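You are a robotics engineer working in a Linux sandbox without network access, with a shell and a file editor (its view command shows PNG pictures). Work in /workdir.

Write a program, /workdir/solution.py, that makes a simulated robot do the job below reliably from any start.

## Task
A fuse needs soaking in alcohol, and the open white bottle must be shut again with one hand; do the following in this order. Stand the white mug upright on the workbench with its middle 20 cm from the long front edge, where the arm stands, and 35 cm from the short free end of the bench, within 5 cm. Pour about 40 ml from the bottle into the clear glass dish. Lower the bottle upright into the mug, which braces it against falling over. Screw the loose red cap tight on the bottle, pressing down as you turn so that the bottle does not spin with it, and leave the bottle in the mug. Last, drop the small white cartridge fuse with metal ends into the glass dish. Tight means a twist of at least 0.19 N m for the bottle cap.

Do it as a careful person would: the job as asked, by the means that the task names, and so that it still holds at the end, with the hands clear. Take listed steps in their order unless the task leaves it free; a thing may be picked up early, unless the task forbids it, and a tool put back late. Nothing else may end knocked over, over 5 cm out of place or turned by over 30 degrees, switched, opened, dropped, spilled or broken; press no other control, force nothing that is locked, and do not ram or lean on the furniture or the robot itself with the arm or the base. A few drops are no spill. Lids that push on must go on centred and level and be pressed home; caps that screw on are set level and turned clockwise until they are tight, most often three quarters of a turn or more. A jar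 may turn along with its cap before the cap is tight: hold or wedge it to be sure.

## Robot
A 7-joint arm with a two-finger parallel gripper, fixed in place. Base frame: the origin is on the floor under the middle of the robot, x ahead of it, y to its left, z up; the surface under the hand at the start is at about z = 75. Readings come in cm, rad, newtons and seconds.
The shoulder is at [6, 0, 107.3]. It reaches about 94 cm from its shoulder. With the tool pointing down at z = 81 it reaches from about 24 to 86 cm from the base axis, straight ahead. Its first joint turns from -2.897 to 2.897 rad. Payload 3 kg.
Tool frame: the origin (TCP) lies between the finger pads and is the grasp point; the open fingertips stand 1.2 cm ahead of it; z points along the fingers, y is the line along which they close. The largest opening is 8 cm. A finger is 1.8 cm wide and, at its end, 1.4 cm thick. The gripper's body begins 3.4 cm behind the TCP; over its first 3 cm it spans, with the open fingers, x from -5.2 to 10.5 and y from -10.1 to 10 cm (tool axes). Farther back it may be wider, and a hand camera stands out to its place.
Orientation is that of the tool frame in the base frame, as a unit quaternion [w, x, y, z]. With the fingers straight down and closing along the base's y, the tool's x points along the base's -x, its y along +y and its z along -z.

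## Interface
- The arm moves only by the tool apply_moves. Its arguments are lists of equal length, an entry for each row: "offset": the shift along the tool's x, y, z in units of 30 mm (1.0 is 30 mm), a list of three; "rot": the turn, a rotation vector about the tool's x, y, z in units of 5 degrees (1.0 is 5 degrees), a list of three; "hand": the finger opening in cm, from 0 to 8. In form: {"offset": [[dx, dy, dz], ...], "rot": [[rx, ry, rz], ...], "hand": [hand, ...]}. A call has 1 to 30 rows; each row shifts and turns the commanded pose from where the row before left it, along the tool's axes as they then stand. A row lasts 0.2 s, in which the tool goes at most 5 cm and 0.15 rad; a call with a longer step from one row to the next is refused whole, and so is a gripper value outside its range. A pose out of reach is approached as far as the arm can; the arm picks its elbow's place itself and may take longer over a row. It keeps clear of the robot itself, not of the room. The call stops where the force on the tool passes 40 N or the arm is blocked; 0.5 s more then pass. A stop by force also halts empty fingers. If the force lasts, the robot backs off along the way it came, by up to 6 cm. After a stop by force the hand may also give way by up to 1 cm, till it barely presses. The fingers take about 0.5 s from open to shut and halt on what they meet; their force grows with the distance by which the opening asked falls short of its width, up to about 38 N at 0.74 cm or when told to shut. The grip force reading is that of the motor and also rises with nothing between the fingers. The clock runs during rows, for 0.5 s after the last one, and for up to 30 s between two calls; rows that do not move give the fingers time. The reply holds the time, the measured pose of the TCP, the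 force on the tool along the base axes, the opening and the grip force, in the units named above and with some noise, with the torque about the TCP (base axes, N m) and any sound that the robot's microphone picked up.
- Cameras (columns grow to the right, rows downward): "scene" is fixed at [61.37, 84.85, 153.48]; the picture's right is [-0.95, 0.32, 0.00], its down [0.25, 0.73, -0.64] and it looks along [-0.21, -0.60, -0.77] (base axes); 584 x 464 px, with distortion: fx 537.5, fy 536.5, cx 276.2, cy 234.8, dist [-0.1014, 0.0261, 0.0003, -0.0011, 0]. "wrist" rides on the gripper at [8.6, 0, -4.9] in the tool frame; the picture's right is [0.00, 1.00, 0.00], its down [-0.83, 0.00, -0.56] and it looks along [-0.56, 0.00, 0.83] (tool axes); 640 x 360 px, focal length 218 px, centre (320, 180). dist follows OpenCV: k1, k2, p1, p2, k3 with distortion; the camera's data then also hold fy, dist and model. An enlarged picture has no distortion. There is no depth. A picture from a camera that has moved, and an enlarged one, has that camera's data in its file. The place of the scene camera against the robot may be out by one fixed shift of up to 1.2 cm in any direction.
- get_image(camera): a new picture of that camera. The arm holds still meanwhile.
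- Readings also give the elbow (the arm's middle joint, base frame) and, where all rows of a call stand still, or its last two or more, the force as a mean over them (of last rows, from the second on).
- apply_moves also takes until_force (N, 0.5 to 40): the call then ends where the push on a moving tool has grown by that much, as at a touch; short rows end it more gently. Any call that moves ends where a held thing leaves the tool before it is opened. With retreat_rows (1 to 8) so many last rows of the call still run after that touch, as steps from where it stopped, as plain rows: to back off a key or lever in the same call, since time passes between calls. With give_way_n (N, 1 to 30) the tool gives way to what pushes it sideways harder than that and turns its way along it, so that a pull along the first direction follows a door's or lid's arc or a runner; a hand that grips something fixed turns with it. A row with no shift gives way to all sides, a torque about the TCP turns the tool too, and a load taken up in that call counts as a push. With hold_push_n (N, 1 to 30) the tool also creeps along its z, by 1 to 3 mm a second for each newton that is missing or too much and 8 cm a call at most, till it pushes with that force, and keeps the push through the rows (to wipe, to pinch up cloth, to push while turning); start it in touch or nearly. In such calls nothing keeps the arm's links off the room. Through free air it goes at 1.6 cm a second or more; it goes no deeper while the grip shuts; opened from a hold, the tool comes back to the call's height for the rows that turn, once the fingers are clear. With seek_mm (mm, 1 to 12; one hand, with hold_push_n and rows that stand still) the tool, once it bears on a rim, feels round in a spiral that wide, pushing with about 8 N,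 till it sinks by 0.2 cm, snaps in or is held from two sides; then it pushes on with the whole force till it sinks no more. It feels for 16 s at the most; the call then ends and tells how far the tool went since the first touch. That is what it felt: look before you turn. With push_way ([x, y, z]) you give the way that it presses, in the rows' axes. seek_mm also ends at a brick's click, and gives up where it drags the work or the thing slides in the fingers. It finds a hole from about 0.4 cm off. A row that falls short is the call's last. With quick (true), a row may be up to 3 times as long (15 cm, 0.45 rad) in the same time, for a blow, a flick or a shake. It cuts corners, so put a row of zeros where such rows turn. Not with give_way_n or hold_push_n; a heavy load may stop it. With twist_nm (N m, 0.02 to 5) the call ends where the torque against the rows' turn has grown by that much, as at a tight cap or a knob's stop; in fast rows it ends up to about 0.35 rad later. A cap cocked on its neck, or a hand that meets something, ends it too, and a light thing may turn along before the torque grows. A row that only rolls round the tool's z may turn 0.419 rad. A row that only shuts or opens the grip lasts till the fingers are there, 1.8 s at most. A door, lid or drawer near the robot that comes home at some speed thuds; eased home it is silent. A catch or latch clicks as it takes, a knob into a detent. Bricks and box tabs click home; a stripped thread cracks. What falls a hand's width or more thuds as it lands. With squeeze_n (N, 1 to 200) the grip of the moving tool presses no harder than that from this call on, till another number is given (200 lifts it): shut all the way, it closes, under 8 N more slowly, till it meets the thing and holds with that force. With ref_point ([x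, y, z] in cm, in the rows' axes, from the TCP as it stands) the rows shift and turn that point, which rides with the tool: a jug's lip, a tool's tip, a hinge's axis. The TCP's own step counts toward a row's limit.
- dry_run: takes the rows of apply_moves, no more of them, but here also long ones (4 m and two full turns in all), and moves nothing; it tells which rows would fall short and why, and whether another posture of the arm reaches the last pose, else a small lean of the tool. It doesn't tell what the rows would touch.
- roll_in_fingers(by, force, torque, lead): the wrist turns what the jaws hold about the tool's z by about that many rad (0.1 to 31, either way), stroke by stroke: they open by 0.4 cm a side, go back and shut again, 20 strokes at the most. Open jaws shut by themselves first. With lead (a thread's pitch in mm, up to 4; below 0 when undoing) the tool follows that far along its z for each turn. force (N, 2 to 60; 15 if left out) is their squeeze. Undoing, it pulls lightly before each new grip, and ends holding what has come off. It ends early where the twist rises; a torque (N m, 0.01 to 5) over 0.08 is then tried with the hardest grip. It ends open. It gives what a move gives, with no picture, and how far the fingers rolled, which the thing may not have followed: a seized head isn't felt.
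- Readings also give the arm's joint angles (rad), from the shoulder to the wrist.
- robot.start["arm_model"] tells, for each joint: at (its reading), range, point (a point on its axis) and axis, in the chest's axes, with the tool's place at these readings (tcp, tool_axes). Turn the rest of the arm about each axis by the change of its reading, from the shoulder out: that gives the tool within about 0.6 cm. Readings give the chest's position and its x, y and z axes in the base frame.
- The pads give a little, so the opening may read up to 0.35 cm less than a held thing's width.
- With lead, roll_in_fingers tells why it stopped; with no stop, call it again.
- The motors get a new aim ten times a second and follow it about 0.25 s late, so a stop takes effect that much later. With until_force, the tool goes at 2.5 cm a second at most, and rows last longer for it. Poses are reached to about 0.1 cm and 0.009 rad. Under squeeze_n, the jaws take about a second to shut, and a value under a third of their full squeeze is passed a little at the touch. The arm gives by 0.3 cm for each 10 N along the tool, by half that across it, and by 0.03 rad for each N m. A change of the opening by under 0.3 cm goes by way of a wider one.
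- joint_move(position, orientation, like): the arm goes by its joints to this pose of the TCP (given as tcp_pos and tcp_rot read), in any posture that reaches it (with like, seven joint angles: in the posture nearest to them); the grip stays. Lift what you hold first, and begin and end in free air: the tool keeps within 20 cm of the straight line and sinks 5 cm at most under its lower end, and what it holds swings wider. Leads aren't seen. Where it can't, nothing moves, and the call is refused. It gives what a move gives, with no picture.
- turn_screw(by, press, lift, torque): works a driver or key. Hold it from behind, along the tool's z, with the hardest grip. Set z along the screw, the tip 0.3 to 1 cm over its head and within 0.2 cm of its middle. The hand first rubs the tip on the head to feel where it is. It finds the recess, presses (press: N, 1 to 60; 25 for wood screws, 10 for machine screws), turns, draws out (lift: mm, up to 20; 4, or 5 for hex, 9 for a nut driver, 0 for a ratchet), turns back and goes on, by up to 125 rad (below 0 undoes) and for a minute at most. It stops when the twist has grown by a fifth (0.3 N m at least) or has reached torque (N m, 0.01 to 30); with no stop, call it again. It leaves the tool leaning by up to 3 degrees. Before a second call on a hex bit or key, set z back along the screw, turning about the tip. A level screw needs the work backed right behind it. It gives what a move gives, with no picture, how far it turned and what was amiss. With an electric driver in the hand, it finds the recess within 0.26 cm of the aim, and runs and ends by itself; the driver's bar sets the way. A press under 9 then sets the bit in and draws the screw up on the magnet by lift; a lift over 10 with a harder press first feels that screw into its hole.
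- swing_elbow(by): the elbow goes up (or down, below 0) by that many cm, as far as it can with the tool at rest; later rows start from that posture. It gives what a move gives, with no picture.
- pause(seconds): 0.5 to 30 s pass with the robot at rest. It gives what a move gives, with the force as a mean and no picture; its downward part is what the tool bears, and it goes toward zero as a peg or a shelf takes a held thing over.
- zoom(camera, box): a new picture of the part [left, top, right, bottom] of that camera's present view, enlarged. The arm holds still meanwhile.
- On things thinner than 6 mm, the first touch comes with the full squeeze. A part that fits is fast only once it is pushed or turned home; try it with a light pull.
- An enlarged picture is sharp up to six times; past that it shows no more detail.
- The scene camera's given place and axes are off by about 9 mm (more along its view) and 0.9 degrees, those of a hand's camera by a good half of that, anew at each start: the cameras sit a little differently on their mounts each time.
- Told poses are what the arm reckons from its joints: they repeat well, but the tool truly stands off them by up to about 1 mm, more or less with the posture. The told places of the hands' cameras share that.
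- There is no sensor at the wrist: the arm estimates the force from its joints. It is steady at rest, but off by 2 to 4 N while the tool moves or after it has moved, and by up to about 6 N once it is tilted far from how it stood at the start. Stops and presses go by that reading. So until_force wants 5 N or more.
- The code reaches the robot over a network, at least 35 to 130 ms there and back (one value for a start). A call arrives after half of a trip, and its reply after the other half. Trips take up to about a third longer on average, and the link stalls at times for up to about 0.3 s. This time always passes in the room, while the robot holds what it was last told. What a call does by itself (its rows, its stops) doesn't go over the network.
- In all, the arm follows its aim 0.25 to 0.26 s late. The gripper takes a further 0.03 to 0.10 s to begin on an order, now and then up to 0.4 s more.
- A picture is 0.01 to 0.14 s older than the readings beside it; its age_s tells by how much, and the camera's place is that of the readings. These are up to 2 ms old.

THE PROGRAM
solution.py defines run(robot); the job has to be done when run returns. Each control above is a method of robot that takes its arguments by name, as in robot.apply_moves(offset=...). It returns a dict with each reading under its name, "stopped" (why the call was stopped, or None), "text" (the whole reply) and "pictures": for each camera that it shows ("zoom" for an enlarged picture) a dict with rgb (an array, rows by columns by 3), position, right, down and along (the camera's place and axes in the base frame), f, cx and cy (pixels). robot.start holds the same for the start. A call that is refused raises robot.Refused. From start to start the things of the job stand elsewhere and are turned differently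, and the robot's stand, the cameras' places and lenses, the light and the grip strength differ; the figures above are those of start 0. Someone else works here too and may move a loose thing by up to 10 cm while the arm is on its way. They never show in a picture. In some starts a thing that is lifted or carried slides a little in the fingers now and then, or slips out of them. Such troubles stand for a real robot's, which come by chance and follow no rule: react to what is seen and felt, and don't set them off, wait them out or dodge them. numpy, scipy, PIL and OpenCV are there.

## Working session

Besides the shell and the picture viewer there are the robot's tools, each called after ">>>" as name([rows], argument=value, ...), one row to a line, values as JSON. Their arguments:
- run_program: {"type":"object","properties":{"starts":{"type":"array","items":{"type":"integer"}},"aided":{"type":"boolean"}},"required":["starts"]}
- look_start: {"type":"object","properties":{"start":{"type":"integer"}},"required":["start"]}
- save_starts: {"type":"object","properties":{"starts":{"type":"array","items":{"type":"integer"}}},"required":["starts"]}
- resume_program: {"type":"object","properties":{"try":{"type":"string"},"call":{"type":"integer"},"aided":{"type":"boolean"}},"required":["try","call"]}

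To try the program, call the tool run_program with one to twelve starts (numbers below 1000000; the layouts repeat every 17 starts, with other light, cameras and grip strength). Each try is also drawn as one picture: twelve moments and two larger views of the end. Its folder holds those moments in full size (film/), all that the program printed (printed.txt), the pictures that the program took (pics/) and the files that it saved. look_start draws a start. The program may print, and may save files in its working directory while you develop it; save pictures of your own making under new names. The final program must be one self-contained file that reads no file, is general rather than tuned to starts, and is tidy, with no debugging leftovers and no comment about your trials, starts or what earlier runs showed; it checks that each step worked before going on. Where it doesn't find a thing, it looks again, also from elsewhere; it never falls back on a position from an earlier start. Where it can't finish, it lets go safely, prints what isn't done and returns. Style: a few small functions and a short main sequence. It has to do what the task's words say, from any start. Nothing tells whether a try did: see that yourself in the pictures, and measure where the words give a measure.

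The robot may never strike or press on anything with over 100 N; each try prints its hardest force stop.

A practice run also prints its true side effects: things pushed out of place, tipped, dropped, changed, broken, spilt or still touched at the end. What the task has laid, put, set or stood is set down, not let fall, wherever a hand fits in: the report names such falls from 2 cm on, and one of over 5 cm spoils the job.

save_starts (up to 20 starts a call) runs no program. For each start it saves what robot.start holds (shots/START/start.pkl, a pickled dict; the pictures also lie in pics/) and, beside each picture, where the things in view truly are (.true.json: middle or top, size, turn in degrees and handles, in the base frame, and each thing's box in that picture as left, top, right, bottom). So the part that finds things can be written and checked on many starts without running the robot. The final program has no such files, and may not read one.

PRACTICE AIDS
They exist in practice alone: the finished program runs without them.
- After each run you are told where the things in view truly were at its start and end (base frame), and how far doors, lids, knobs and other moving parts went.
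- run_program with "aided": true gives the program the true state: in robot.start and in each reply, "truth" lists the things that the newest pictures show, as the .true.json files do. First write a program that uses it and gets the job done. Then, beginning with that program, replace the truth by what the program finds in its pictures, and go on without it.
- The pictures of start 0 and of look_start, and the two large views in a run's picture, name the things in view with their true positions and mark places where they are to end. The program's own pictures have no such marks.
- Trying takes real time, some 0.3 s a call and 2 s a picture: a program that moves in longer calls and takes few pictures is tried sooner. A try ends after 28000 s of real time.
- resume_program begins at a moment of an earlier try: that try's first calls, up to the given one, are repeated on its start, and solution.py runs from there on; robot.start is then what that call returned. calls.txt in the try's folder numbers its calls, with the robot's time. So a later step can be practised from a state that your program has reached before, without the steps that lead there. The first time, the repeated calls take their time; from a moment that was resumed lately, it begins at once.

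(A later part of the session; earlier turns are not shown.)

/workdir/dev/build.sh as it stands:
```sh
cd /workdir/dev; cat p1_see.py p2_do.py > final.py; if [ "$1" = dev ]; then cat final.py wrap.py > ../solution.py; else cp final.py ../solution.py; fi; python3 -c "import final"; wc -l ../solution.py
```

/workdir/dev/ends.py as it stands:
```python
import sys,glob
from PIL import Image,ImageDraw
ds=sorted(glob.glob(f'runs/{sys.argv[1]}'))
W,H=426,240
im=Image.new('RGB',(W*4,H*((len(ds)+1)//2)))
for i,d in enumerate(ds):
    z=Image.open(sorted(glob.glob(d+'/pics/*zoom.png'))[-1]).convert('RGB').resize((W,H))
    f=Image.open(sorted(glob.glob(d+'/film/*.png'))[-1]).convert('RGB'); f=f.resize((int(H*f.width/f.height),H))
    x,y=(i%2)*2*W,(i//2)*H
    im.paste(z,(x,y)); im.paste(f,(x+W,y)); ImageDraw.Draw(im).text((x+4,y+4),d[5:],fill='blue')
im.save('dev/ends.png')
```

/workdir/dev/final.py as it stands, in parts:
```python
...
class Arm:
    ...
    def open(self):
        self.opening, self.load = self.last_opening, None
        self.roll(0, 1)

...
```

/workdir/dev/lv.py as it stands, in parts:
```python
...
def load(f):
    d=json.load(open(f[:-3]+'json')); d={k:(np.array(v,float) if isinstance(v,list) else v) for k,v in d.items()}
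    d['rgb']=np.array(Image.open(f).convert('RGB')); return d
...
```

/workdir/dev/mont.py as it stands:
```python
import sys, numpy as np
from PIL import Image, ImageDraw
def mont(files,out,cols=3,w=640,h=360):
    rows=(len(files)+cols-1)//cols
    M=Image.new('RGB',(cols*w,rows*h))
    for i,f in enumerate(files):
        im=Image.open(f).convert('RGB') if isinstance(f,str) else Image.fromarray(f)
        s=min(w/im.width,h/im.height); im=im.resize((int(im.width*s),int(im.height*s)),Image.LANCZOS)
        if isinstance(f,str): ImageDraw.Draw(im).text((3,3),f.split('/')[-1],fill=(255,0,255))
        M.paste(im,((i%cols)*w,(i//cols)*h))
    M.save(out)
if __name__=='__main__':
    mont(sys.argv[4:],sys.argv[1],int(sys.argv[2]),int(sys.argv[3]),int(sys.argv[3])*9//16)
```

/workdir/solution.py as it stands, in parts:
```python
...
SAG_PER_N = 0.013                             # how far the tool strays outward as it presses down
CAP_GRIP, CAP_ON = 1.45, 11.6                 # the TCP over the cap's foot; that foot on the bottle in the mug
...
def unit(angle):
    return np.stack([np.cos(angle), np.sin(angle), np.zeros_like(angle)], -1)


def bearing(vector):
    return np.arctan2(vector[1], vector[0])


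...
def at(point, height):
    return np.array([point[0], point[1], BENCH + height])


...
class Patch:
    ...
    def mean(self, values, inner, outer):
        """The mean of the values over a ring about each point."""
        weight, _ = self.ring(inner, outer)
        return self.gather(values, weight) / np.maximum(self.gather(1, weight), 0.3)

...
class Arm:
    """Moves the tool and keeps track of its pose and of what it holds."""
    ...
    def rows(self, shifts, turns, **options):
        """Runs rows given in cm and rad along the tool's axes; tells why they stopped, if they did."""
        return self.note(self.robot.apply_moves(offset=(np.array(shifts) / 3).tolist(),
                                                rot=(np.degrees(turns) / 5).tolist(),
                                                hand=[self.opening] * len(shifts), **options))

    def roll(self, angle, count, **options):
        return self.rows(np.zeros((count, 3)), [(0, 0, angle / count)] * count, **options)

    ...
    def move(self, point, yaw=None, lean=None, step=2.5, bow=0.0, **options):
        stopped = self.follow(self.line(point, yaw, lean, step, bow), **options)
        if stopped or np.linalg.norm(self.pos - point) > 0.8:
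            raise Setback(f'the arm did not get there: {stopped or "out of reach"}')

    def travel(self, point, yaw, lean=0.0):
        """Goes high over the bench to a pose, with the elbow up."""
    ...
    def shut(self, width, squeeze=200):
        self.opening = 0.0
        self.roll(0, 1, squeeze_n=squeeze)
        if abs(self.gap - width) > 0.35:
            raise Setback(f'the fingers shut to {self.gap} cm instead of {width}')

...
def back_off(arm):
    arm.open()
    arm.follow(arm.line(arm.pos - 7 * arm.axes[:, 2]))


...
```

>>> run_program(starts=[123,124,125,126,127,128,129,130,131,132])

```text
start 123: the program ran to its end; ended at 379 s after 257 calls; force stops 0; side effects: none; picture: runs/031_start123/film.png
truly, at the start (base frame, cm): mug middle [58.4, 12.1, 79.7], turned -37.0 degrees; workbench top top [80.6, 38.2, 75.0], turned -135.0 degrees; alcohol bottle middle [43.3, 50.6, 80.9], turned -84.0 degrees; glass dish middle [47.7, 19.8, 76.6], turned 63.0 degrees; cartridge fuse middle [31.8, 41.7, 75.3], turned -135.0 degrees; bottle cap middle [43.8, 29.7, 75.7], turned -135.0 degrees
truly, at the end (base frame, cm): mug middle [29.1, 59.1, 79.7], turned -38.0 degrees; workbench top top [80.6, 38.2, 75.0], turned -135.0 degrees; alcohol bottle middle [27.9, 59.8, 81.6], turned -177.0 degrees; glass dish middle [47.7, 19.8, 76.6], turned 63.0 degrees; solder wire dispenser middle [64.6, 39.5, 75.8], turned 47.0 degrees; sensor board middle [70.7, 45.3, 75.6], turned -51.0 degrees
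truly, parts that move: fume extractor switch turns from -12 (shut) to 12 (open) degrees: -12 at the start, -12 to -12 on the way, -12 at the end; extractor rotor turns from 0 (shut) to 360 (open) degrees: 0 at the start, 0 to 0 on the way, 0 at the end
The dish holds about 42 ml.
All done.

start 124: the program ran to its end; ended at 372 s after 241 calls; force stops 0; side effects: none; picture: runs/031_start124/film.png
truly, at the start (base frame, cm): mug middle [64.9, 28.3, 79.7], turned 97.0 degrees; workbench top top [80.6, 45.3, 75.0], turned -135.0 degrees; alcohol bottle middle [53.4, 56.4, 80.9], turned -28.0 degrees; glass dish middle [45.3, 48.0, 76.6], turned -115.0 degrees; cartridge fuse middle [31.8, 48.8, 75.3], turned -135.0 degrees; bottle cap middle [43.8, 36.8, 75.7], turned -135.0 degrees
truly, at the end (base frame, cm): mug middle [28.7, 67.8, 79.7], turned 95.0 degrees; workbench top top [80.6, 45.3, 75.0], turned -135.0 degrees; alcohol bottle middle [28.9, 65.8, 81.6], turned -126.0 degrees; glass dish middle [45.3, 48.0, 76.6], turned -115.0 degrees; bottle cap middle [28.9, 65.8, 87.1], turned -63.0 degrees; solder wire dispenser middle [64.6, 46.5, 75.8], turned 47.0 degrees; controller board middle [61.5, 61.5, 75.8], turned -38.0 degrees; sensor board middle [70.7, 52.3, 75.6], turned -51.0 degrees; cross screwdriver middle [49.9, 76.0, 76.5], turned -130.0 degrees; antistatic brush middle [60.9, 76.5, 75.6], turned -127.0 degrees; fume extractor switch middle [82.5, 59.4, 88.3], turned to -12.0 degrees (shut -12.0, open 12.0); extractor rotor middle [81.2, 64.2, 81.5], turned to 0.0 degrees (shut 0.0, open 360.0); fume extractor middle [81.7, 64.7, 82.4], turned -45.0 degrees; soldering iron middle [86.0, 52.2, 79.4], turned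 -45.0 degrees
truly, parts that move: fume extractor switch turns from -12 (shut) to 12 (open) degrees: -12 at the start, -12 to -12 on the way, -12 at the end; extractor rotor turns from 0 (shut) to 360 (open) degrees: 0 at the start, 0 to 0 on the way, 0 at the end
The dish holds about 40 ml.
All done.

start 125: the program ran to its end; ended at 411 s after 282 calls; force stops 0; side effects: none; picture: runs/031_start125/film.png
truly, at the start (base frame, cm): mug middle [54.6, -19.4, 79.7], turned 93.0 degrees; workbench top top [89.0, -25.0, 75.0], turned -180.0 degrees; alcohol bottle middle [64.8, 15.2, 80.9], turned 27.0 degrees; glass dish middle [70.3, -7.8, 76.6], turned -7.0 degrees; cartridge fuse middle [57.0, 12.0, 75.3], turned 180.0 degrees; bottle cap middle [57.0, -5.0, 75.7], turned -180.0 degrees
truly, at the end (base frame, cm): mug middle [67.6, 27.1, 79.7], turned 91.0 degrees; alcohol bottle middle [67.6, 25.3, 81.6], turned 59.0 degrees; glass dish middle [70.3, -7.8, 76.6], turned -6.0 degrees; solder wire dispenser middle [78.6, -12.7, 75.8], turned 2.0 degrees; sensor board middle [87.0, -13.0, 75.6], turned -96.0 degrees; controller board middle [87.0, 0.0, 75.8], turned -83.0 degrees; bottle cap middle [67.6, 25.3, 87.1], turned -79.0 degrees; extractor rotor middle [102.8, -12.0, 81.5], turned to 0.0 degrees (shut 0.0, open 360.0); fume extractor middle [103.5, -12.0, 82.4], turned -90.0 degrees; antistatic brush middle [97.2, 11.0, 75.6], turned -172.0 degrees; cross screwdriver middle [89.0, 18.5, 76.5], turned -175.0 degrees
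truly, parts that move: fume extractor switch turns from -12 (shut) to 12 (open) degrees: -12 at the start, -12 to -12 on the way, -12 at the end; extractor rotor turns from 0 (shut) to 360 (open) degrees: 0 at the start, 0 to 0 on the way, 0 at the end
pour: the bottle slid in the fingers
The dish holds about 37 ml.
All done.

start 126: the program ran to its end; ended at 388 s after 261 calls; force stops 0; side effects: none; picture: runs/031_start126/film.png
truly, at the start (base frame, cm): mug middle [58.9, 19.9, 79.7], turned -79.0 degrees; workbench top top [77.1, 41.7, 75.0], turned -135.0 degrees; alcohol bottle middle [38.4, 49.6, 80.9], turned 175.0 degrees; glass dish middle [49.0, 39.5, 76.6], turned -14.0 degrees; cartridge fuse middle [28.3, 45.3, 75.3], turned -135.0 degrees; bottle cap middle [40.3, 33.2, 75.7], turned -135.0 degrees
truly, at the end (base frame, cm): mug middle [25.3, 62.5, 79.7], turned -80.0 degrees; workbench top top [77.1, 41.7, 75.0], turned -135.0 degrees; alcohol bottle middle [25.1, 63.9, 81.6], turned 62.0 degrees; glass dish middle [49.0, 39.5, 76.6], turned -14.0 degrees; solder wire dispenser middle [61.0, 43.0, 75.8], turned 47.0 degrees; controller board middle [58.0, 58.0, 75.8], turned -38.0 degrees; sensor board middle [67.2, 48.8, 75.6], turned -51.0 degrees; bottle cap middle [25.1, 63.9, 87.1], turned -33.0 degrees; soldering iron middle [82.5, 48.7, 79.4], turned -45.0 degrees; extractor rotor middle [77.6, 60.7, 81.5], turned to 0.0 degrees (shut 0.0, open 360.0); fume extractor middle [78.1, 61.2, 82.4], turned -45.0 degrees; soldering iron cord middle [82.0, 34.2, 75.7]; cross screwdriver middle [46.3, 72.5, 76.5], turned -130.0 degrees; antistatic brush middle [57.4, 73.0, 75.6], turned -127.0 degrees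; soldering iron stand middle [84.5, 50.6, 77.9], turned -135.0 degrees
truly, parts that move: fume extractor switch turns from -12 (shut) to 12 (open) degrees: -12 at the start, -12 to -12 on the way, -12 at the end; extractor rotor turns from 0 (shut) to 360 (open) degrees: 0 at the start, 0 to 0 on the way, 0 at the end; temperature knob turns from 0 (shut) to 240 (open) degrees: 0 at the start, 0 to 0 on the way, 0 at the end
The dish holds about 39 ml.
All done.

start 127: the program ran to its end; ended at 363 s after 252 calls; force stops 0; side effects: none; picture: runs/031_start127/film.png
truly, at the start (base frame, cm): mug middle [58.4, 19.7, 79.7], turned -121.0 degrees; workbench top top [80.6, 45.3, 75.0], turned -135.0 degrees; alcohol bottle middle [43.8, 48.4, 80.9], turned 175.0 degrees; glass dish middle [55.7, 43.4, 76.6], turned 55.0 degrees; cartridge fuse middle [31.8, 48.8, 75.3], turned -135.0 degrees; bottle cap middle [43.8, 36.8, 75.7], turned -135.0 degrees
truly, at the end (base frame, cm): mug middle [28.8, 66.3, 79.7], turned -122.0 degrees; workbench top top [80.6, 45.3, 75.0], turned -135.0 degrees; alcohol bottle middle [29.6, 67.9, 81.6], turned 69.0 degrees; glass dish middle [55.7, 43.4, 76.6], turned 55.0 degrees; solder wire dispenser middle [64.6, 46.5, 75.8], turned 47.0 degrees; sensor board middle [70.7, 52.3, 75.6], turned -51.0 degrees; controller board middle [61.5, 61.5, 75.8], turned -38.0 degrees; fume extractor switch middle [82.5, 59.4, 88.3], turned to -12.0 degrees (shut -12.0, open 12.0); soldering iron middle [86.0, 52.2, 79.4], turned -45.0 degrees; extractor rotor middle [81.2, 64.2, 81.5], turned to 0.0 degrees (shut 0.0, open 360.0); fume extractor middle [81.7, 64.7, 82.4], turned -45.0 degrees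; bottle cap middle [29.6, 67.9, 87.1], turned -42.0 degrees; soldering iron cord middle [85.5, 37.7, 75.7]; antistatic brush middle [60.9, 76.5, 75.6], turned -127.0 degrees; cross screwdriver middle [49.9, 76.0, 76.5], turned -130.0 degrees; soldering iron stand middle [88.0, 54.1, 77.9], turned -135.0 degrees
truly, parts that move: fume extractor switch turns from -12 (shut) to 12 (open) degrees: -12 at the start, -12 to -12 on the way, -12 at the end; extractor rotor turns from 0 (shut) to 360 (open) degrees: 0 at the start, 0 to 0 on the way, 0 at the end
place_mug: the mug has been moved
The dish holds about 38 ml.
All done.

start 128: the program ran to its end; ended at 413 s after 271 calls; force stops 0; side effects: none; picture: runs/031_start128/film.png
truly, at the start (base frame, cm): mug middle [72.7, 22.2, 79.7], turned 131.0 degrees; workbench top top [87.7, 38.2, 75.0], turned -135.0 degrees; alcohol bottle middle [58.5, 48.7, 80.9], turned 82.0 degrees; glass dish middle [46.7, 37.9, 76.6], turned 124.0 degrees; cartridge fuse middle [38.9, 41.7, 75.3], turned -135.0 degrees
truly, at the end (base frame, cm): mug middle [35.4, 60.4, 79.7], turned 129.0 degrees; workbench top top [87.7, 38.2, 75.0], turned -135.0 degrees; alcohol bottle middle [36.6, 59.2, 81.6], turned -19.0 degrees; glass dish middle [46.7, 37.9, 76.6], turned 124.0 degrees; solder wire dispenser middle [71.6, 39.5, 75.8], turned 47.0 degrees; controller board middle [68.6, 54.5, 75.8], turned -38.0 degrees; sensor board middle [77.8, 45.3, 75.6], turned -51.0 degrees; cross screwdriver middle [56.9, 69.0, 76.5], turned -130.0 degrees; antistatic brush middle [68.0, 69.5, 75.6], turned -127.0 degrees
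truly, parts that move: fume extractor switch turns from -12 (shut) to 12 (open) degrees: -12 at the start, -12 to -12 on the way, -12 at the end; extractor rotor turns from 0 (shut) to 360 (open) degrees: 0 at the start, 0 to 0 on the way, 0 at the end; temperature knob turns from 0 (shut) to 240 (open) degrees: 0 at the start, 0 to 0 on the way, 0 at the end
place_mug: the mug has been moved
The dish holds about 42 ml.
All done.

start 129: the program ran to its end; ended at 382 s after 259 calls; force stops 0; side effects: none; picture: runs/031_start129/film.png
truly, at the start (base frame, cm): mug middle [65.2, 24.0, 79.7], turned 20.0 degrees; workbench top top [87.7, 45.3, 75.0], turned -135.0 degrees; alcohol bottle middle [55.9, 59.1, 80.9], turned -20.0 degrees; glass dish middle [60.2, 46.5, 76.6], turned -116.0 degrees; cartridge fuse middle [38.9, 48.8, 75.3], turned -135.0 degrees; bottle cap middle [50.9, 36.8, 75.7], turned -135.0 degrees
truly, at the end (base frame, cm): mug middle [36.3, 66.8, 79.7], turned 19.0 degrees; workbench top top [87.7, 45.3, 75.0], turned -135.0 degrees; alcohol bottle middle [34.7, 66.1, 81.6], turned -122.0 degrees; glass dish middle [60.2, 46.5, 76.6], turned -116.0 degrees; solder wire dispenser middle [71.6, 46.6, 75.8], turned 47.0 degrees; controller board middle [68.6, 61.5, 75.8], turned -38.0 degrees; sensor board middle [77.8, 52.3, 75.6], turned -51.0 degrees; fume extractor switch middle [89.5, 59.4, 88.3], turned to -12.0 degrees (shut -12.0, open 12.0); bottle cap middle [34.7, 66.1, 87.1], turned -23.0 degrees; extractor rotor middle [88.2, 64.2, 81.5], turned to 0.0 degrees (shut 0.0, open 360.0); soldering iron middle [93.1, 52.2, 79.4], turned -45.0 degrees; fume extractor middle [88.7, 64.7, 82.4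], turned -45.0 degrees; antistatic brush middle [68.0, 76.5, 75.6], turned -127.0 degrees; cross screwdriver middle [56.9, 76.0, 76.5], turned -130.0 degrees; soldering iron cord middle [92.6, 37.7, 75.7]; soldering iron stand middle [95.1, 54.1, 77.9], turned -135.0 degrees
truly, parts that move: fume extractor switch turns from -12 (shut) to 12 (open) degrees: -12 at the start, -12 to -12 on the way, -12 at the end; extractor rotor turns from 0 (shut) to 360 (open) degrees: 0 at the start, 0 to 0 on the way, 0 at the end
The dish holds about 38 ml.
All done.

start 130: the program ran to its end; ended at 397 s after 272 calls; force stops 0; side effects: none; picture: runs/031_start130/film.png
truly, at the start (base frame, cm): mug middle [58.2, 22.0, 79.7], turned 39.0 degrees; workbench top top [80.6, 45.3, 75.0], turned -135.0 degrees; alcohol bottle middle [36.9, 52.3, 80.9], turned 121.0 degrees; glass dish middle [53.4, 33.7, 76.6], turned 14.0 degrees; cartridge fuse middle [31.8, 48.8, 75.3], turned -135.0 degrees
truly, at the end (base frame, cm): mug middle [28.9, 67.3, 79.7], turned 42.0 degrees; workbench top top [80.6, 45.3, 75.0], turned -135.0 degrees; alcohol bottle middle [27.3, 66.0, 81.6], turned 19.0 degrees; glass dish middle [53.4, 33.7, 76.6], turned 14.0 degrees; solder wire dispenser middle [64.5, 46.6, 75.8], turned 47.0 degrees; sensor board middle [70.7, 52.3, 75.6], turned -51.0 degrees; controller board middle [61.5, 61.5, 75.8], turned -38.0 degrees; soldering iron cord middle [85.5, 37.7, 75.7]; soldering iron middle [86.0, 52.2, 79.4], turned -45.0 degrees; bottle cap middle [27.3, 66.0, 87.1], turned -1.0 degrees
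truly, parts that move: fume extractor switch turns from -12 (shut) to 12 (open) degrees: -12 at the start, -12 to -12 on the way, -12 at the end; extractor rotor turns from 0 (shut) to 360 (open) degrees: 0 at the start, 0 to 0 on the way, 0 at the end
place_mug: the mug has been moved
The dish holds about 41 ml.
All done.

start 131: the program ran to its end; ended at 784 s after 519 calls; force stops 0; side effects: fuse a on the floor; picture: runs/031_start131/film.png
truly, at the start (base frame, cm): mug middle [70.3, 25.6, 79.7], turned -47.0 degrees; workbench top top [87.7, 45.3, 75.0], turned -135.0 degrees; alcohol bottle middle [44.7, 60.2, 80.9], turned 174.0 degrees; glass dish middle [63.7, 41.1, 76.6], turned -102.0 degrees; cartridge fuse middle [38.9, 48.8, 75.3], turned -135.0 degrees; bottle cap middle [50.9, 36.8, 75.7], turned -135.0 degrees
truly, at the end (base frame, cm): mug middle [35.8, 65.7, 79.7], turned -48.0 degrees; workbench top top [87.7, 45.3, 75.0], turned -135.0 degrees; alcohol bottle middle [34.8, 66.9, 81.6], turned 65.0 degrees; glass dish middle [63.7, 41.1, 76.6], turned -102.0 degrees
truly, parts that move: fume extractor switch turns from -12 (shut) to 12 (open) degrees: -12 at the start, -12 to -12 on the way, -12 at the end; extractor rotor turns from 0 (shut) to 360 (open) degrees: 0 at the start, 0 to 0 on the way, 0 at the end
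pour: the bottle slid in the fingers
pour: the bottle slid in the fingers
The dish holds about 42 ml.
drop_fuse: the fuse has been moved
drop_fuse: the fuse is not to be seen
drop_fuse: the fuse is not to be seen
drop_fuse: the fuse is not to be seen
drop_fuse: the fuse is not to be seen
drop_fuse: the fuse is not to be seen
drop_fuse: the fuse is not to be seen
drop_fuse: the fuse is not to be seen
Not done: drop_fuse

start 132: the program ran to its end; ended at 358 s after 237 calls; force stops 0; side effects: none; picture: runs/031_start132/film.png
truly, at the start (base frame, cm): mug middle [63.8, 27.6, 79.7], turned 106.0 degrees; alcohol bottle middle [50.4, 50.4, 80.9], turned -26.0 degrees; glass dish middle [58.0, 43.8, 76.6], turned -135.0 degrees; cartridge fuse middle [35.4, 52.3, 75.3], turned -135.0 degrees; bottle cap middle [47.4, 40.3, 75.7], turned -135.0 degrees
truly, at the end (base frame, cm): mug middle [32.3, 71.1, 79.7], turned 104.0 degrees; alcohol bottle middle [32.7, 69.4, 81.6], turned -126.0 degrees; glass dish middle [58.0, 43.8, 76.6], turned -135.0 degrees; solder wire dispenser middle [68.1, 50.1, 75.8], turned 47.0 degrees; sensor board middle [74.2, 55.9, 75.6], turned -51.0 degrees; controller board middle [65.1, 65.1, 75.8], turned -38.0 degrees; bottle cap middle [32.7, 69.4, 87.1], turned -35.0 degrees; extractor rotor middle [84.7, 67.7, 81.5], turned to 0.0 degrees (shut 0.0, open 360.0); fume extractor middle [85.2, 68.2, 82.4], turned -45.0 degrees; antistatic brush middle [64.5, 80.1, 75.6], turned -127.0 degrees; soldering iron stand middle [91.6, 57.6, 77.9], turned -135.0 degrees; cross screwdriver middle [53.4, 79.5, 76.5], turned -130.0 degrees
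truly, parts that move: fume extractor switch turns from -12 (shut) to 12 (open) degrees: -12 at the start, -12 to -12 on the way, -12 at the end; extractor rotor turns from 0 (shut) to 360 (open) degrees: 0 at the start, 0 to 0 on the way, 0 at the end
The dish holds about 41 ml.
All done.
```

```bash
cd /workdir; python3 - <<'E'
import glob,json
for f in sorted(glob.glob('/workdir/runs/031_start131/pics/*.json')):
    n=int(f.split('/')[-1][:3])
    if 300<n<362: d=json.load(open(f)); print(f.split('/')[-1],d['position'],d['along'])
E
sed -n 275,312p runs/031_start131/calls.txt | tr '\n' ';'
```

```text
302_wrist.json [38.88, 65.97, 104.19] [0.5474, -0.1114, -0.8294]
304_wrist.json [32.71, 67.38, 104.02] [0.5489, -0.1171, -0.8277]
310_wrist.json [26.38, 68.83, 99.72] [0.5484, -0.1182, -0.8278]
313_wrist.json [26.64, 50.95, 114.09] [0.2493, 0.4922, -0.834]
314_zoom.json [26.64, 50.96, 114.09] [0.2497, 0.492, -0.834]
317_wrist.json [44.65, 32.43, 115.31] [0.3381, 0.2446, -0.9088]
318_zoom.json [44.65, 32.44, 115.31] [0.338, 0.2446, -0.9088]
319_zoom.json [44.65, 32.44, 115.31] [0.338, 0.2446, -0.9088]
323_wrist.json [45.95, 29.8, 88.39] [0.3338, 0.4548, -0.8257]
324_zoom.json [45.95, 29.8, 88.39] [0.3338, 0.4548, -0.8257]
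326_wrist.json [45.9, 29.76, 85.37] [0.334, 0.4543, -0.8258]
328_wrist.json [45.95, 29.66, 83.47] [0.3249, 0.4579, -0.8275]
331_wrist.json [45.88, 29.74, 81.37] [0.3306, 0.456, -0.8263]
333_wrist.json [45.8, 29.76, 99.98] [0.33, 0.4562, -0.8264]
336_wrist.json [34.02, 58.33, 99.91] [0.0441, 0.5625, -0.8256]
337_zoom.json [34.01, 58.34, 99.9] [0.0439, 0.5622, -0.8258]
344_wrist.json [26.49, 51.03, 114.12] [0.2539, 0.4911, -0.8333]
345_zoom.json [26.5, 51.04, 114.11] [0.2534, 0.4904, -0.8339]
349_wrist.json [42.88, 69.87, 99.94] [-0.5268, -0.1945, -0.8274]
350_zoom.json [42.88, 69.87, 99.94] [-0.5268, -0.1945, -0.8274]
352_wrist.json [42.92, 69.98, 96.92] [-0.5268, -0.1947, -0.8274]
354_wrist.json [42.92, 69.96, 94.96] [-0.5298, -0.1886, -0.8269]
275 453.3 s joint_move;276 453.3 s get_image;277 453.4 s zoom;278 453.5 s zoom;279 455.8 s joint_move;280 457.1 s apply_moves;281 463.5 s apply_moves;282 463.5 s get_image;283 463.6 s zoom;284 465.4 s apply_moves;285 465.5 s get_image;286 466.9 s apply_moves;287 466.9 s get_image;288 468.3 s apply_moves;289 469.8 s apply_moves;290 469.9 s get_image;291 473.1 s apply_moves;292 473.2 s get_image;293 477.8 s apply_moves;294 477.8 s get_image;295 477.9 s zoom;296 479.1 s apply_moves;297 481.2 s apply_moves;298 482.2 s apply_moves;299 483.4 s apply_moves;300 484.3 s apply_moves;301 485.8 s joint_move;302 485.8 s get_image;303 485.9 s zoom;304 489.9 s joint_move;305 490.7 s apply_moves;306 492.4 s apply_moves;307 492.5 s get_image;308 492.6 s zoom;309 494.4 s apply_moves;310 494.4 s get_image;311 495.8 s apply_moves;312 495.9 s get_image;
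```

View /workdir/runs/031_start131/film.png

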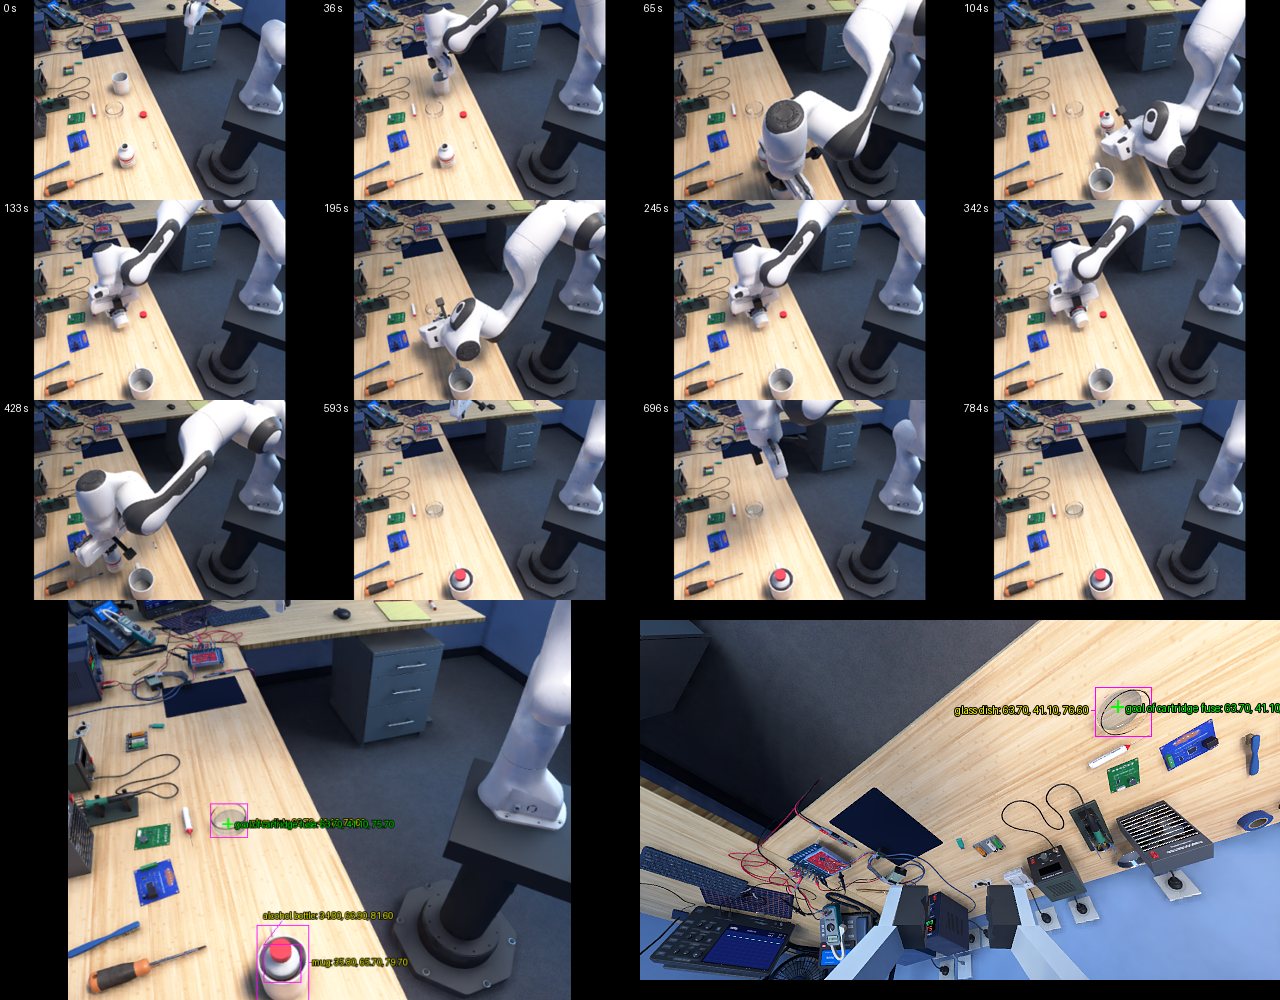

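```bash
cd /workdir; python3 - <<'E'
import glob,json
for f in sorted(glob.glob('/workdir/runs/031_start131/pics/*.json')):
    n=int(f.split('/')[-1][:3])
    if 380<n<425: d=json.load(open(f)); print(f.split('/')[-1],d['position'],d['along'])
E
sed -n 343,378p runs/031_start131/calls.txt | tr '\n' ';'
```

```text
387_wrist.json [34.15, 42.76, 115.31] [0.2593, 0.3254, -0.9093]
388_zoom.json [34.15, 42.75, 115.32] [0.2591, 0.3254, -0.9094]
389_zoom.json [34.15, 42.77, 115.33] [0.259, 0.3255, -0.9094]
394_wrist.json [45.1, 42.77, 88.23] [-0.397, 0.3977, -0.8272]
395_zoom.json [45.1, 42.77, 88.24] [-0.397, 0.3978, -0.8271]
397_wrist.json [44.93, 42.88, 85.3] [-0.3967, 0.3985, -0.8269]
402_wrist.json [34.17, 42.94, 115.38] [0.2575, 0.3221, -0.911]
403_zoom.json [34.18, 42.94, 115.37] [0.2573, 0.3222, -0.911]
404_zoom.json [34.18, 42.93, 115.37] [0.257, 0.3226, -0.911]
406_wrist.json [41.38, 41.17, 115.37] [0.2894, 0.2983, -0.9095]
407_zoom.json [41.39, 41.19, 115.36] [0.2895, 0.2981, -0.9096]
408_zoom.json [41.34, 41.21, 115.37] [0.2901, 0.2983, -0.9093]
409_zoom.json [41.34, 41.21, 115.37] [0.2901, 0.2982, -0.9093]
410_zoom.json [41.33, 41.21, 115.37] [0.2901, 0.2982, -0.9093]
412_wrist.json [21.71, 53.54, 114.55] [0.1904, 0.4666, -0.8637]
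413_zoom.json [21.71, 53.55, 114.55] [0.1904, 0.4666, -0.8637]
415_wrist.json [52.73, 23.91, 114.7] [0.4418, 0.1982, -0.8749]
416_zoom.json [52.73, 23.92, 114.71] [0.4418, 0.1983, -0.8749]
417_zoom.json [52.74, 23.91, 114.7] [0.4417, 0.1984, -0.875]
418_zoom.json [52.74, 23.91, 114.7] [0.4417, 0.1984, -0.875]
420_wrist.json [7.75, 56.49, 113.05] [0.092, 0.6443, -0.7592]
423_wrist.json [56.32, 8.92, 113.11] [0.6301, 0.1024, -0.7697]
424_zoom.json [56.32, 8.93, 113.11] [0.6301, 0.1024, -0.7697]
343 552.0 s get_image;344 552.1 s zoom;345 552.2 s zoom;346 555.0 s joint_move;347 555.9 s apply_moves;348 562.4 s apply_moves;349 562.4 s get_image;350 562.5 s zoom;351 564.5 s apply_moves;352 564.5 s get_image;353 565.3 s apply_moves;354 566.5 s apply_moves;355 568.1 s apply_moves;356 570.8 s joint_move;357 570.8 s get_image;358 570.9 s zoom;359 572.7 s zoom;360 573.8 s joint_move;361 573.8 s get_image;362 573.9 s zoom;363 575.4 s zoom;364 575.6 s zoom;365 575.9 s zoom;366 577.6 s joint_move;367 577.7 s get_image;368 577.8 s zoom;369 583.2 s joint_move;370 583.3 s get_image;371 583.3 s zoom;372 584.7 s zoom;373 584.9 s zoom;374 587.5 s joint_move;375 587.6 s get_image;376 593.3 s joint_move;377 593.4 s get_image;378 595.5 s zoom;
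```

```bash
cd /workdir; python3 dev/mont.py dev/m.png 3 640 runs/031_start131/pics/{387_wrist,394_wrist,395_zoom,397_wrist,402_wrist,406_wrist}.png
```

```text
(no output)
```

View /workdir/dev/m.png

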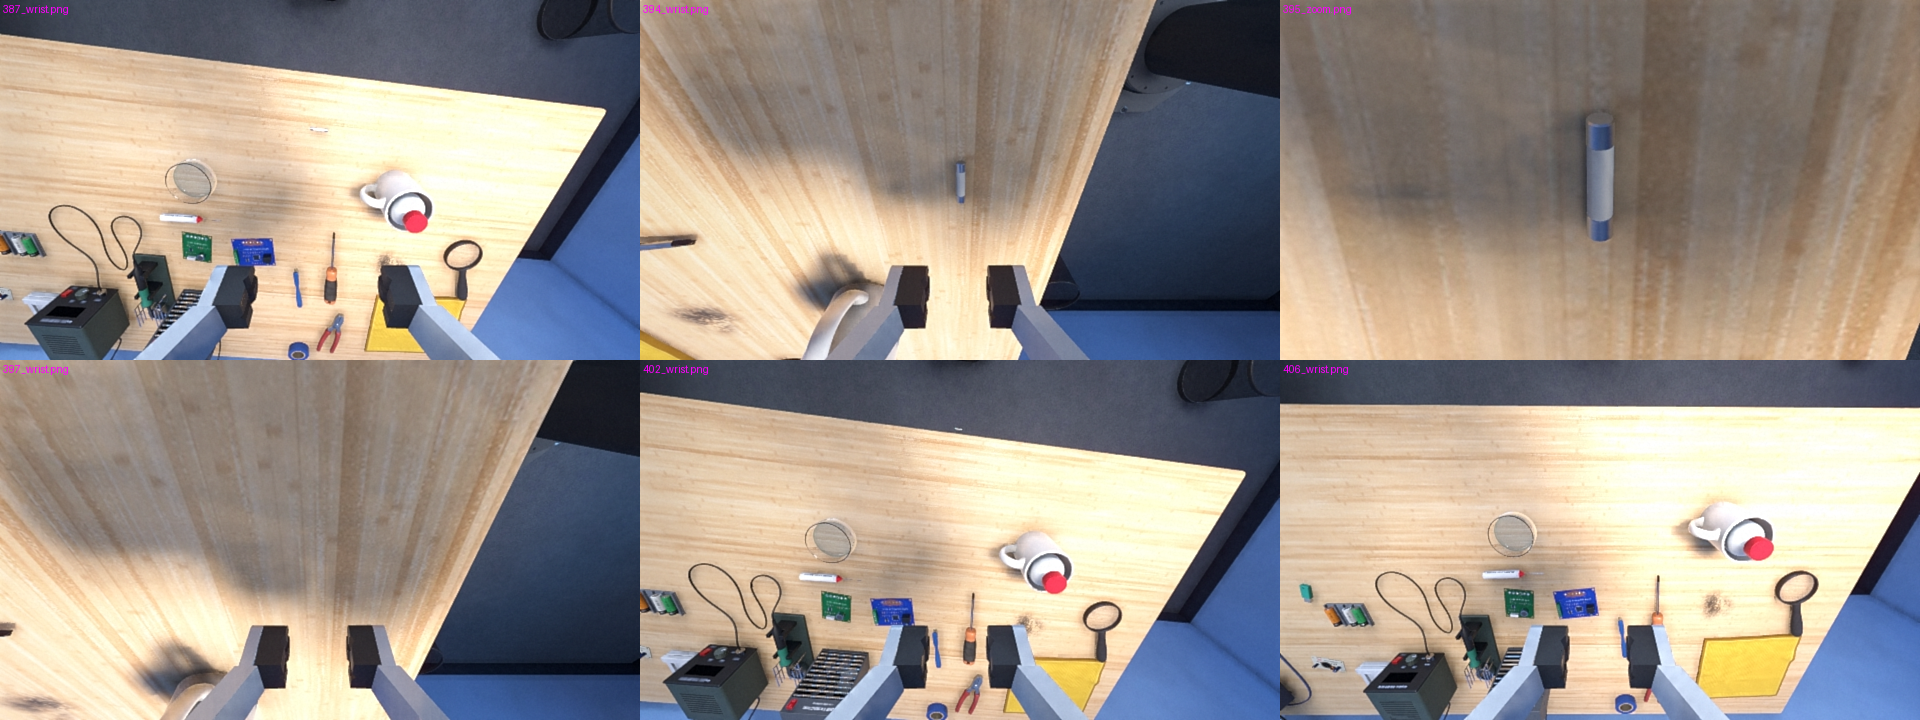

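```bash
cd /workdir; python3 dev/ends.py '031*'; python3 - <<'E'
import numpy as np
G={**dict.fromkeys((0,5,8,11),(29.0,67.2)),**dict.fromkeys((1,3,4,14),(29.0,60.1)),7:(25.5,63.6),**dict.fromkeys((10,12,15),(36.1,67.2)),**dict.fromkeys((9,16),(36.1,60.1)),13:(32.5,70.7),2:(68,27),6:(68,27)}
M={111:(35.5,59.8),112:(36.3,68.1),113:(29.4,67.6),114:(35.5,66.1),115:(32.4,71.1),116:(29,59.4),117:(36,67.1),118:(35.8,59.4),119:(29.4,66.3),120:(29.3,60.7),121:(67.2,26.7),122:(29.3,59.3),123:(29.1,59.1),124:(28.7,67.8),125:(67.6,27.1),126:(25.3,62.5),127:(28.8,66.3),128:(35.4,60.4),129:(36.3,66.8),130:(28.9,67.3),131:(35.8,65.7),132:(32.3,71.1)}
print({s:round(float(np.linalg.norm(np.subtract(m,G[s%17]))),1) for s,m in M.items()})
E
cmp solution.py runs/031_start132/solution.py && echo "solution.py is the tested file"; grep -nE "open\(|truth|pickle|import |#" solution.py; cat runs/027*/printed.txt runs/031*/printed.txt | sort | uniq -c
```

```text
{111: 0.7, 112: 0.9, 113: 0.6, 114: 1.3, 115: 0.4, 116: 0.7, 117: 0.1, 118: 0.8, 119: 1.0, 120: 0.7, 121: 0.9, 122: 0.9, 123: 1.0, 124: 0.7, 125: 0.4, 126: 1.1, 127: 0.9, 128: 0.8, 129: 0.4, 130: 0.1, 131: 1.5, 132: 0.4}
solution.py is the tested file
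5:import contextlib
6:import itertools
8:import cv2
9:import numpy as np
10:from scipy.optimize import least_squares
11:from scipy.spatial.transform import Rotation
18:SIDE_HEIGHT, SIDE_LEAN = 6.2, np.radians(62)  # the grip round the bottle's body
19:ML_PER_RAD = 315                              # what the bottle gives for further tilt, once it runs
20:SAG_PER_N = 0.013                             # how far the tool strays outward as it presses down
21:CAP_GRIP, CAP_ON = 1.45, 11.6                 # the TCP over the cap's foot; that foot on the bottle in the mug
52:# ---------------------------------------------------------------- pictures
174:# The score of each thing, the height where it shows, the grid step and the least score that counts.
299:# ---------------------------------------------------------------- the arm
397:    def open(self):
410:# ---------------------------------------------------------------- the things on the bench
418:        self.onsets = []  # the tilts at which, by each helping, the full bottle began to run
501:# ---------------------------------------------------------------- handling
574:    arm.open()
610:# ---------------------------------------------------------------- the steps
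812:        arm.open()
     21 All done.
      1 Not done: drop_fuse
      2 The dish holds about 37 ml.
      4 The dish holds about 38 ml.
      1 The dish holds about 39 ml.
      4 The dish holds about 40 ml.
      5 The dish holds about 41 ml.
      6 The dish holds about 42 ml.
      2 drop_fuse: the fuse has been moved
      7 drop_fuse: the fuse is not to be seen
      5 place_mug: the mug has been moved
      3 pour: the bottle slid in the fingers
```

View /workdir/dev/ends.png

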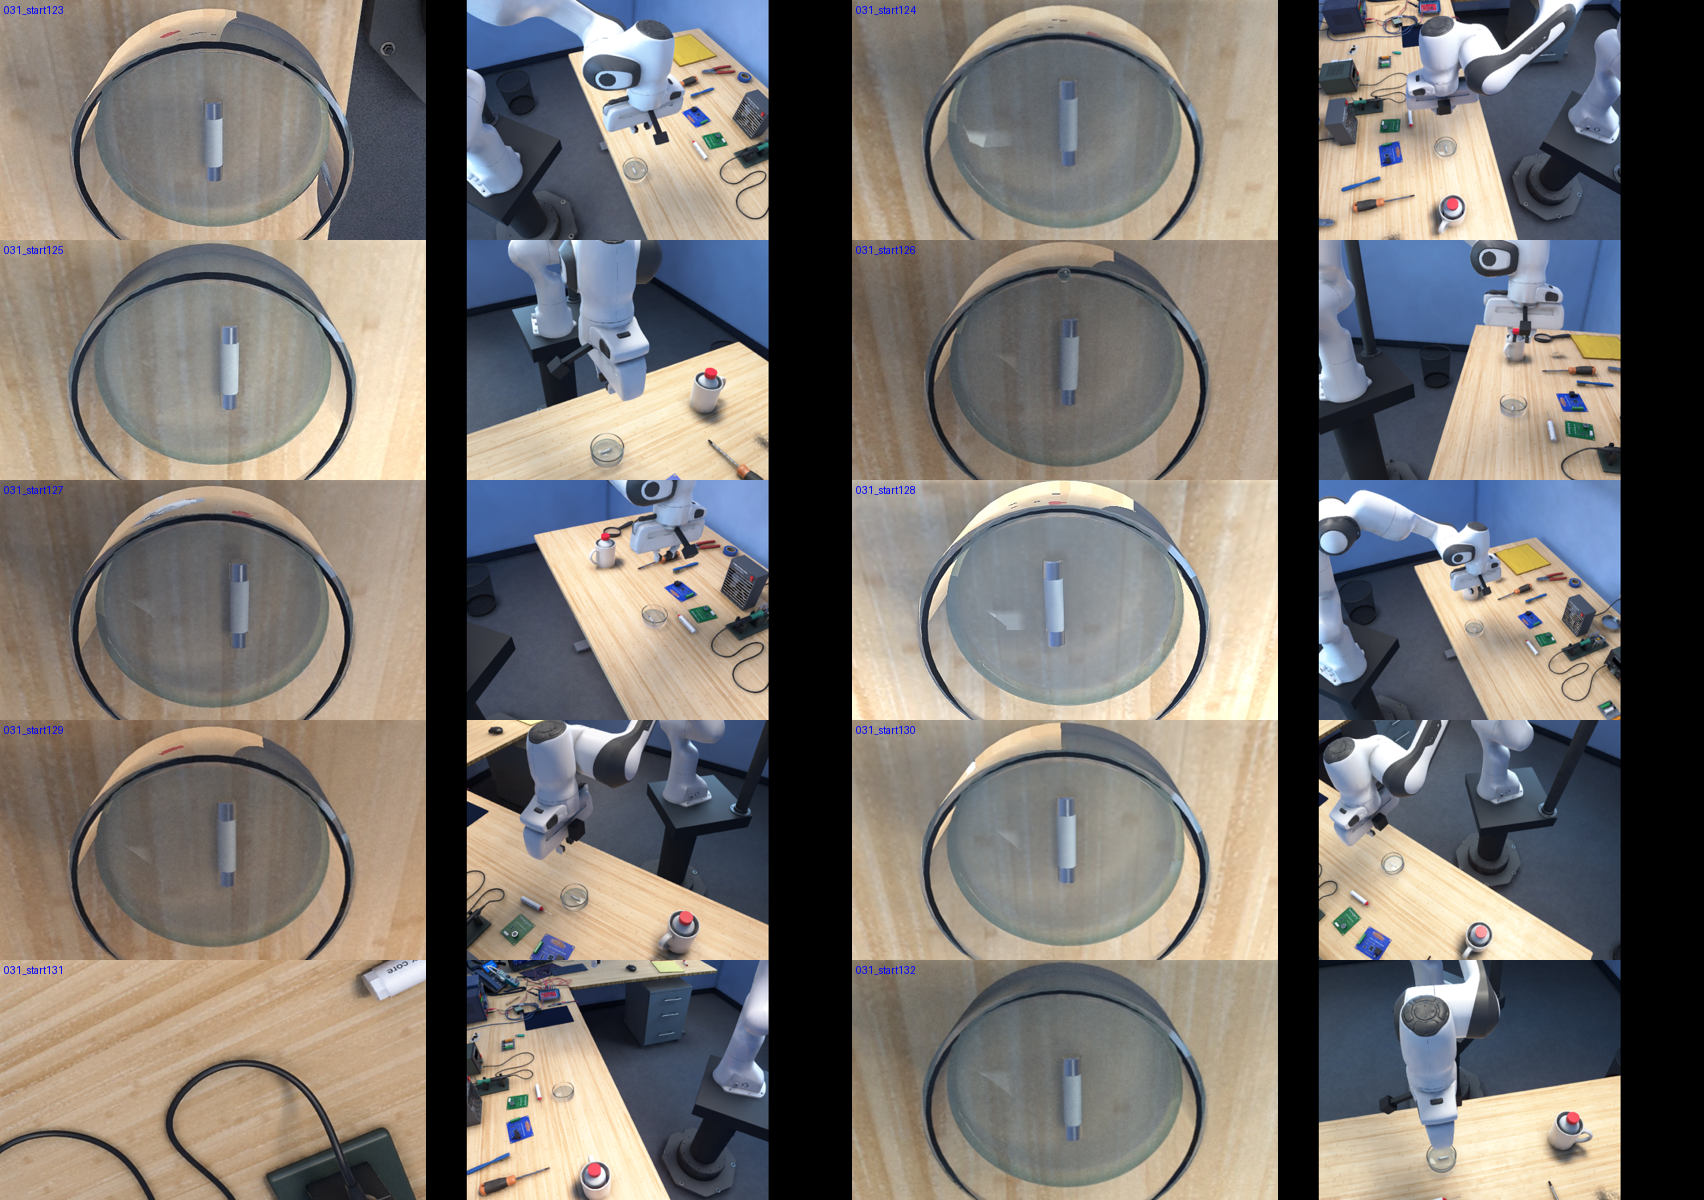

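```bash
cd /workdir/dev; cat final_027.py probe_twist.py > ../solution.py
```

```text
(no output)
```

>>> resume_program(try="031_start123", call=257, aided=true)

```text
start 123: the program ran to its end; ended at 501 s after 100 calls; force stops 0; side effects: none; picture: runs/032_start123/film.png
truly, at the start (base frame, cm): mug middle [58.4, 12.1, 79.7], turned -37.0 degrees; workbench top top [80.6, 38.2, 75.0], turned -135.0 degrees; alcohol bottle middle [43.3, 50.6, 80.9], turned -84.0 degrees; glass dish middle [47.7, 19.8, 76.6], turned 63.0 degrees; cartridge fuse middle [31.8, 41.7, 75.3], turned -135.0 degrees; bottle cap middle [43.8, 29.7, 75.7], turned -135.0 degrees
truly, at the end (base frame, cm): mug middle [28.9, 58.9, 79.7], turned -45.0 degrees; workbench top top [80.6, 38.2, 75.0], turned -135.0 degrees; alcohol bottle middle [27.6, 59.7, 81.6], turned 43.0 degrees; glass dish middle [47.7, 19.8, 76.6], turned 63.0 degrees; bottle cap middle [27.6, 59.7, 87.1], turned -165.0 degrees; cross screwdriver middle [49.9, 68.9, 76.5], turned -130.0 degrees; magnifying glass middle [26.2, 89.8, 75.9], turned -115.0 degrees; antistatic brush middle [60.9, 69.5, 75.6], turned -127.0 degrees; controller board middle [61.5, 54.4, 75.8], turned -38.0 degrees
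truly, parts that move: fume extractor switch turns from -12 (shut) to 12 (open) degrees: -12 at the start, -12 to -12 on the way, -12 at the end; extractor rotor turns from 0 (shut) to 360 (open) degrees: 0 at the start, 0 to 0 on the way, 0 at the end
cap [27.9, 59.8, 87.1] tilt 0 bottle [27.9, 59.8, 81.6]
before cap -24.0 bottle -177.0
after part 0 cap -71.0 bottle 137.0
after part 1 cap -117.0 bottle 91.0
after part 2 cap -165.0 bottle 43.0
air 0.038 +- 0.008  on cap 0.312 +- 0.010  twist 0.274
end cap -165.0 bottle 43.0
```

>>> resume_program(try="031_start128", call=271, aided=true)

```text
start 128: the program ran to its end; ended at 534 s after 100 calls; force stops 0; side effects: none; picture: runs/033_start128/film.png
truly, at the start (base frame, cm): mug middle [72.7, 22.2, 79.7], turned 131.0 degrees; workbench top top [87.7, 38.2, 75.0], turned -135.0 degrees; alcohol bottle middle [58.5, 48.7, 80.9], turned 82.0 degrees; glass dish middle [46.7, 37.9, 76.6], turned 124.0 degrees; cartridge fuse middle [38.9, 41.7, 75.3], turned -135.0 degrees
truly, at the end (base frame, cm): mug middle [35.5, 60.5, 79.7], turned 123.0 degrees; workbench top top [87.7, 38.2, 75.0], turned -135.0 degrees; alcohol bottle middle [36.2, 59.1, 81.6], turned -156.0 degrees; glass dish middle [46.7, 37.9, 76.6], turned 124.0 degrees; bottle cap middle [36.2, 59.1, 87.1], turned 161.0 degrees; cross screwdriver middle [56.9, 69.0, 76.5], turned -130.0 degrees; magnifying glass middle [33.2, 89.8, 75.9], turned -115.0 degrees; antistatic brush middle [68.0, 69.5, 75.6], turned -127.0 degrees; controller board middle [68.6, 54.5, 75.8], turned -38.0 degrees
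truly, parts that move: fume extractor switch turns from -12 (shut) to 12 (open) degrees: -12 at the start, -12 to -12 on the way, -12 at the end; extractor rotor turns from 0 (shut) to 360 (open) degrees: 0 at the start, 0 to 0 on the way, 0 at the end; temperature knob turns from 0 (shut) to 240 (open) degrees: 0 at the start, 0 to 0 on the way, 0 at the end
cap [36.6, 59.2, 87.1] tilt 0 bottle [36.6, 59.2, 81.6]
before cap -61.0 bottle -19.0
after part 0 cap -104.0 bottle -62.0
after part 1 cap -151.0 bottle -109.0
after part 2 cap 161.0 bottle -156.0
air 0.041 +- 0.014  on cap 0.233 +- 0.014  twist 0.191
end cap 161.0 bottle -156.0
```

```bash
cd /workdir/dev; sh build.sh; cmp ../solution.py ../runs/031_start132/solution.py && echo "restored: identical to the tested file"; tail -9 ../solution.py
```

```text
864 ../solution.py
restored: identical to the tested file

def run(robot):
    arm = Arm(robot)
    scene = Scene(arm)
    steps = [survey, place_mug, pour, lower_bottle, set_cap, tighten_cap, drop_fuse]
    while steps and attempt(steps[0], arm, scene):
        steps.pop(0)
    arm.follow(arm.line(at(arm.pos, max(arm.height, 25))))
    print('Not done: ' + ', '.join(step.__name__ for step in steps) if steps else 'All done.')
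```

```bash
cd /workdir/dev; cat > probe_twist3.py <<'E'


def run(robot):
    arm = Arm(robot)
    arm.opening = arm.last_opening = 5.2
    def truth():
        return {t['name']: t for t in robot.get_image(camera='wrist')['truth']}
    arm.travel(at((32, 50), 34), 1.0, 0.17)
    cap = np.array(truth()['bottle cap']['centre'], float)
    def rel():
        T = truth()
        return (T['alcohol bottle']['yaw'] - T['bottle cap']['yaw']) % 360
    print('rel', rel())
    yaw = bearing(cap) + 2.4
    arm.travel(at(cap, 23), yaw)
    def series(**o):
        out = []
        for _ in range(16):
            arm.roll(np.radians(8), 1, **o); out.append(arm.twist)
        return out
    air, on = [], []
    for part in range(3):
        arm.move(at(cap, CAP_ON + CAP_GRIP + 2.5), yaw)
        air += series()
        arm.move(at(cap, CAP_ON + CAP_GRIP + 2.5), yaw)
        cap = np.array(truth()['bottle cap']['centre'], float)
        arm.move(at(cap, CAP_ON + CAP_GRIP - 0.25), yaw, step=0.7)
        sag = SAG_PER_N * 30 * unit(bearing(arm.pos))
        arm.shut(3.25)
        arm.rows([-sag @ arm.axes / 8] * 8, np.zeros((8, 3)), hold_push_n=30)
        on += series(hold_push_n=30)
        arm.rows([sag @ arm.axes / 6] * 6, np.zeros((6, 3)), hold_push_n=2); arm.open()
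        arm.move(at(arm.pos, CAP_ON + CAP_GRIP + 2.5))
        print('part', part, 'twist %.3f' % (np.mean(on[-16:]) - np.mean(air[-16:])), 'rel', rel())
    print('twist %.3f +- %.3f' % (np.mean(on) - np.mean(air), np.hypot(np.std(on), np.std(air)) / 48 ** .5))
    back_off(arm)
E
cat final_027.py probe_twist3.py > ../solution.py
```

```text
(no output)
```

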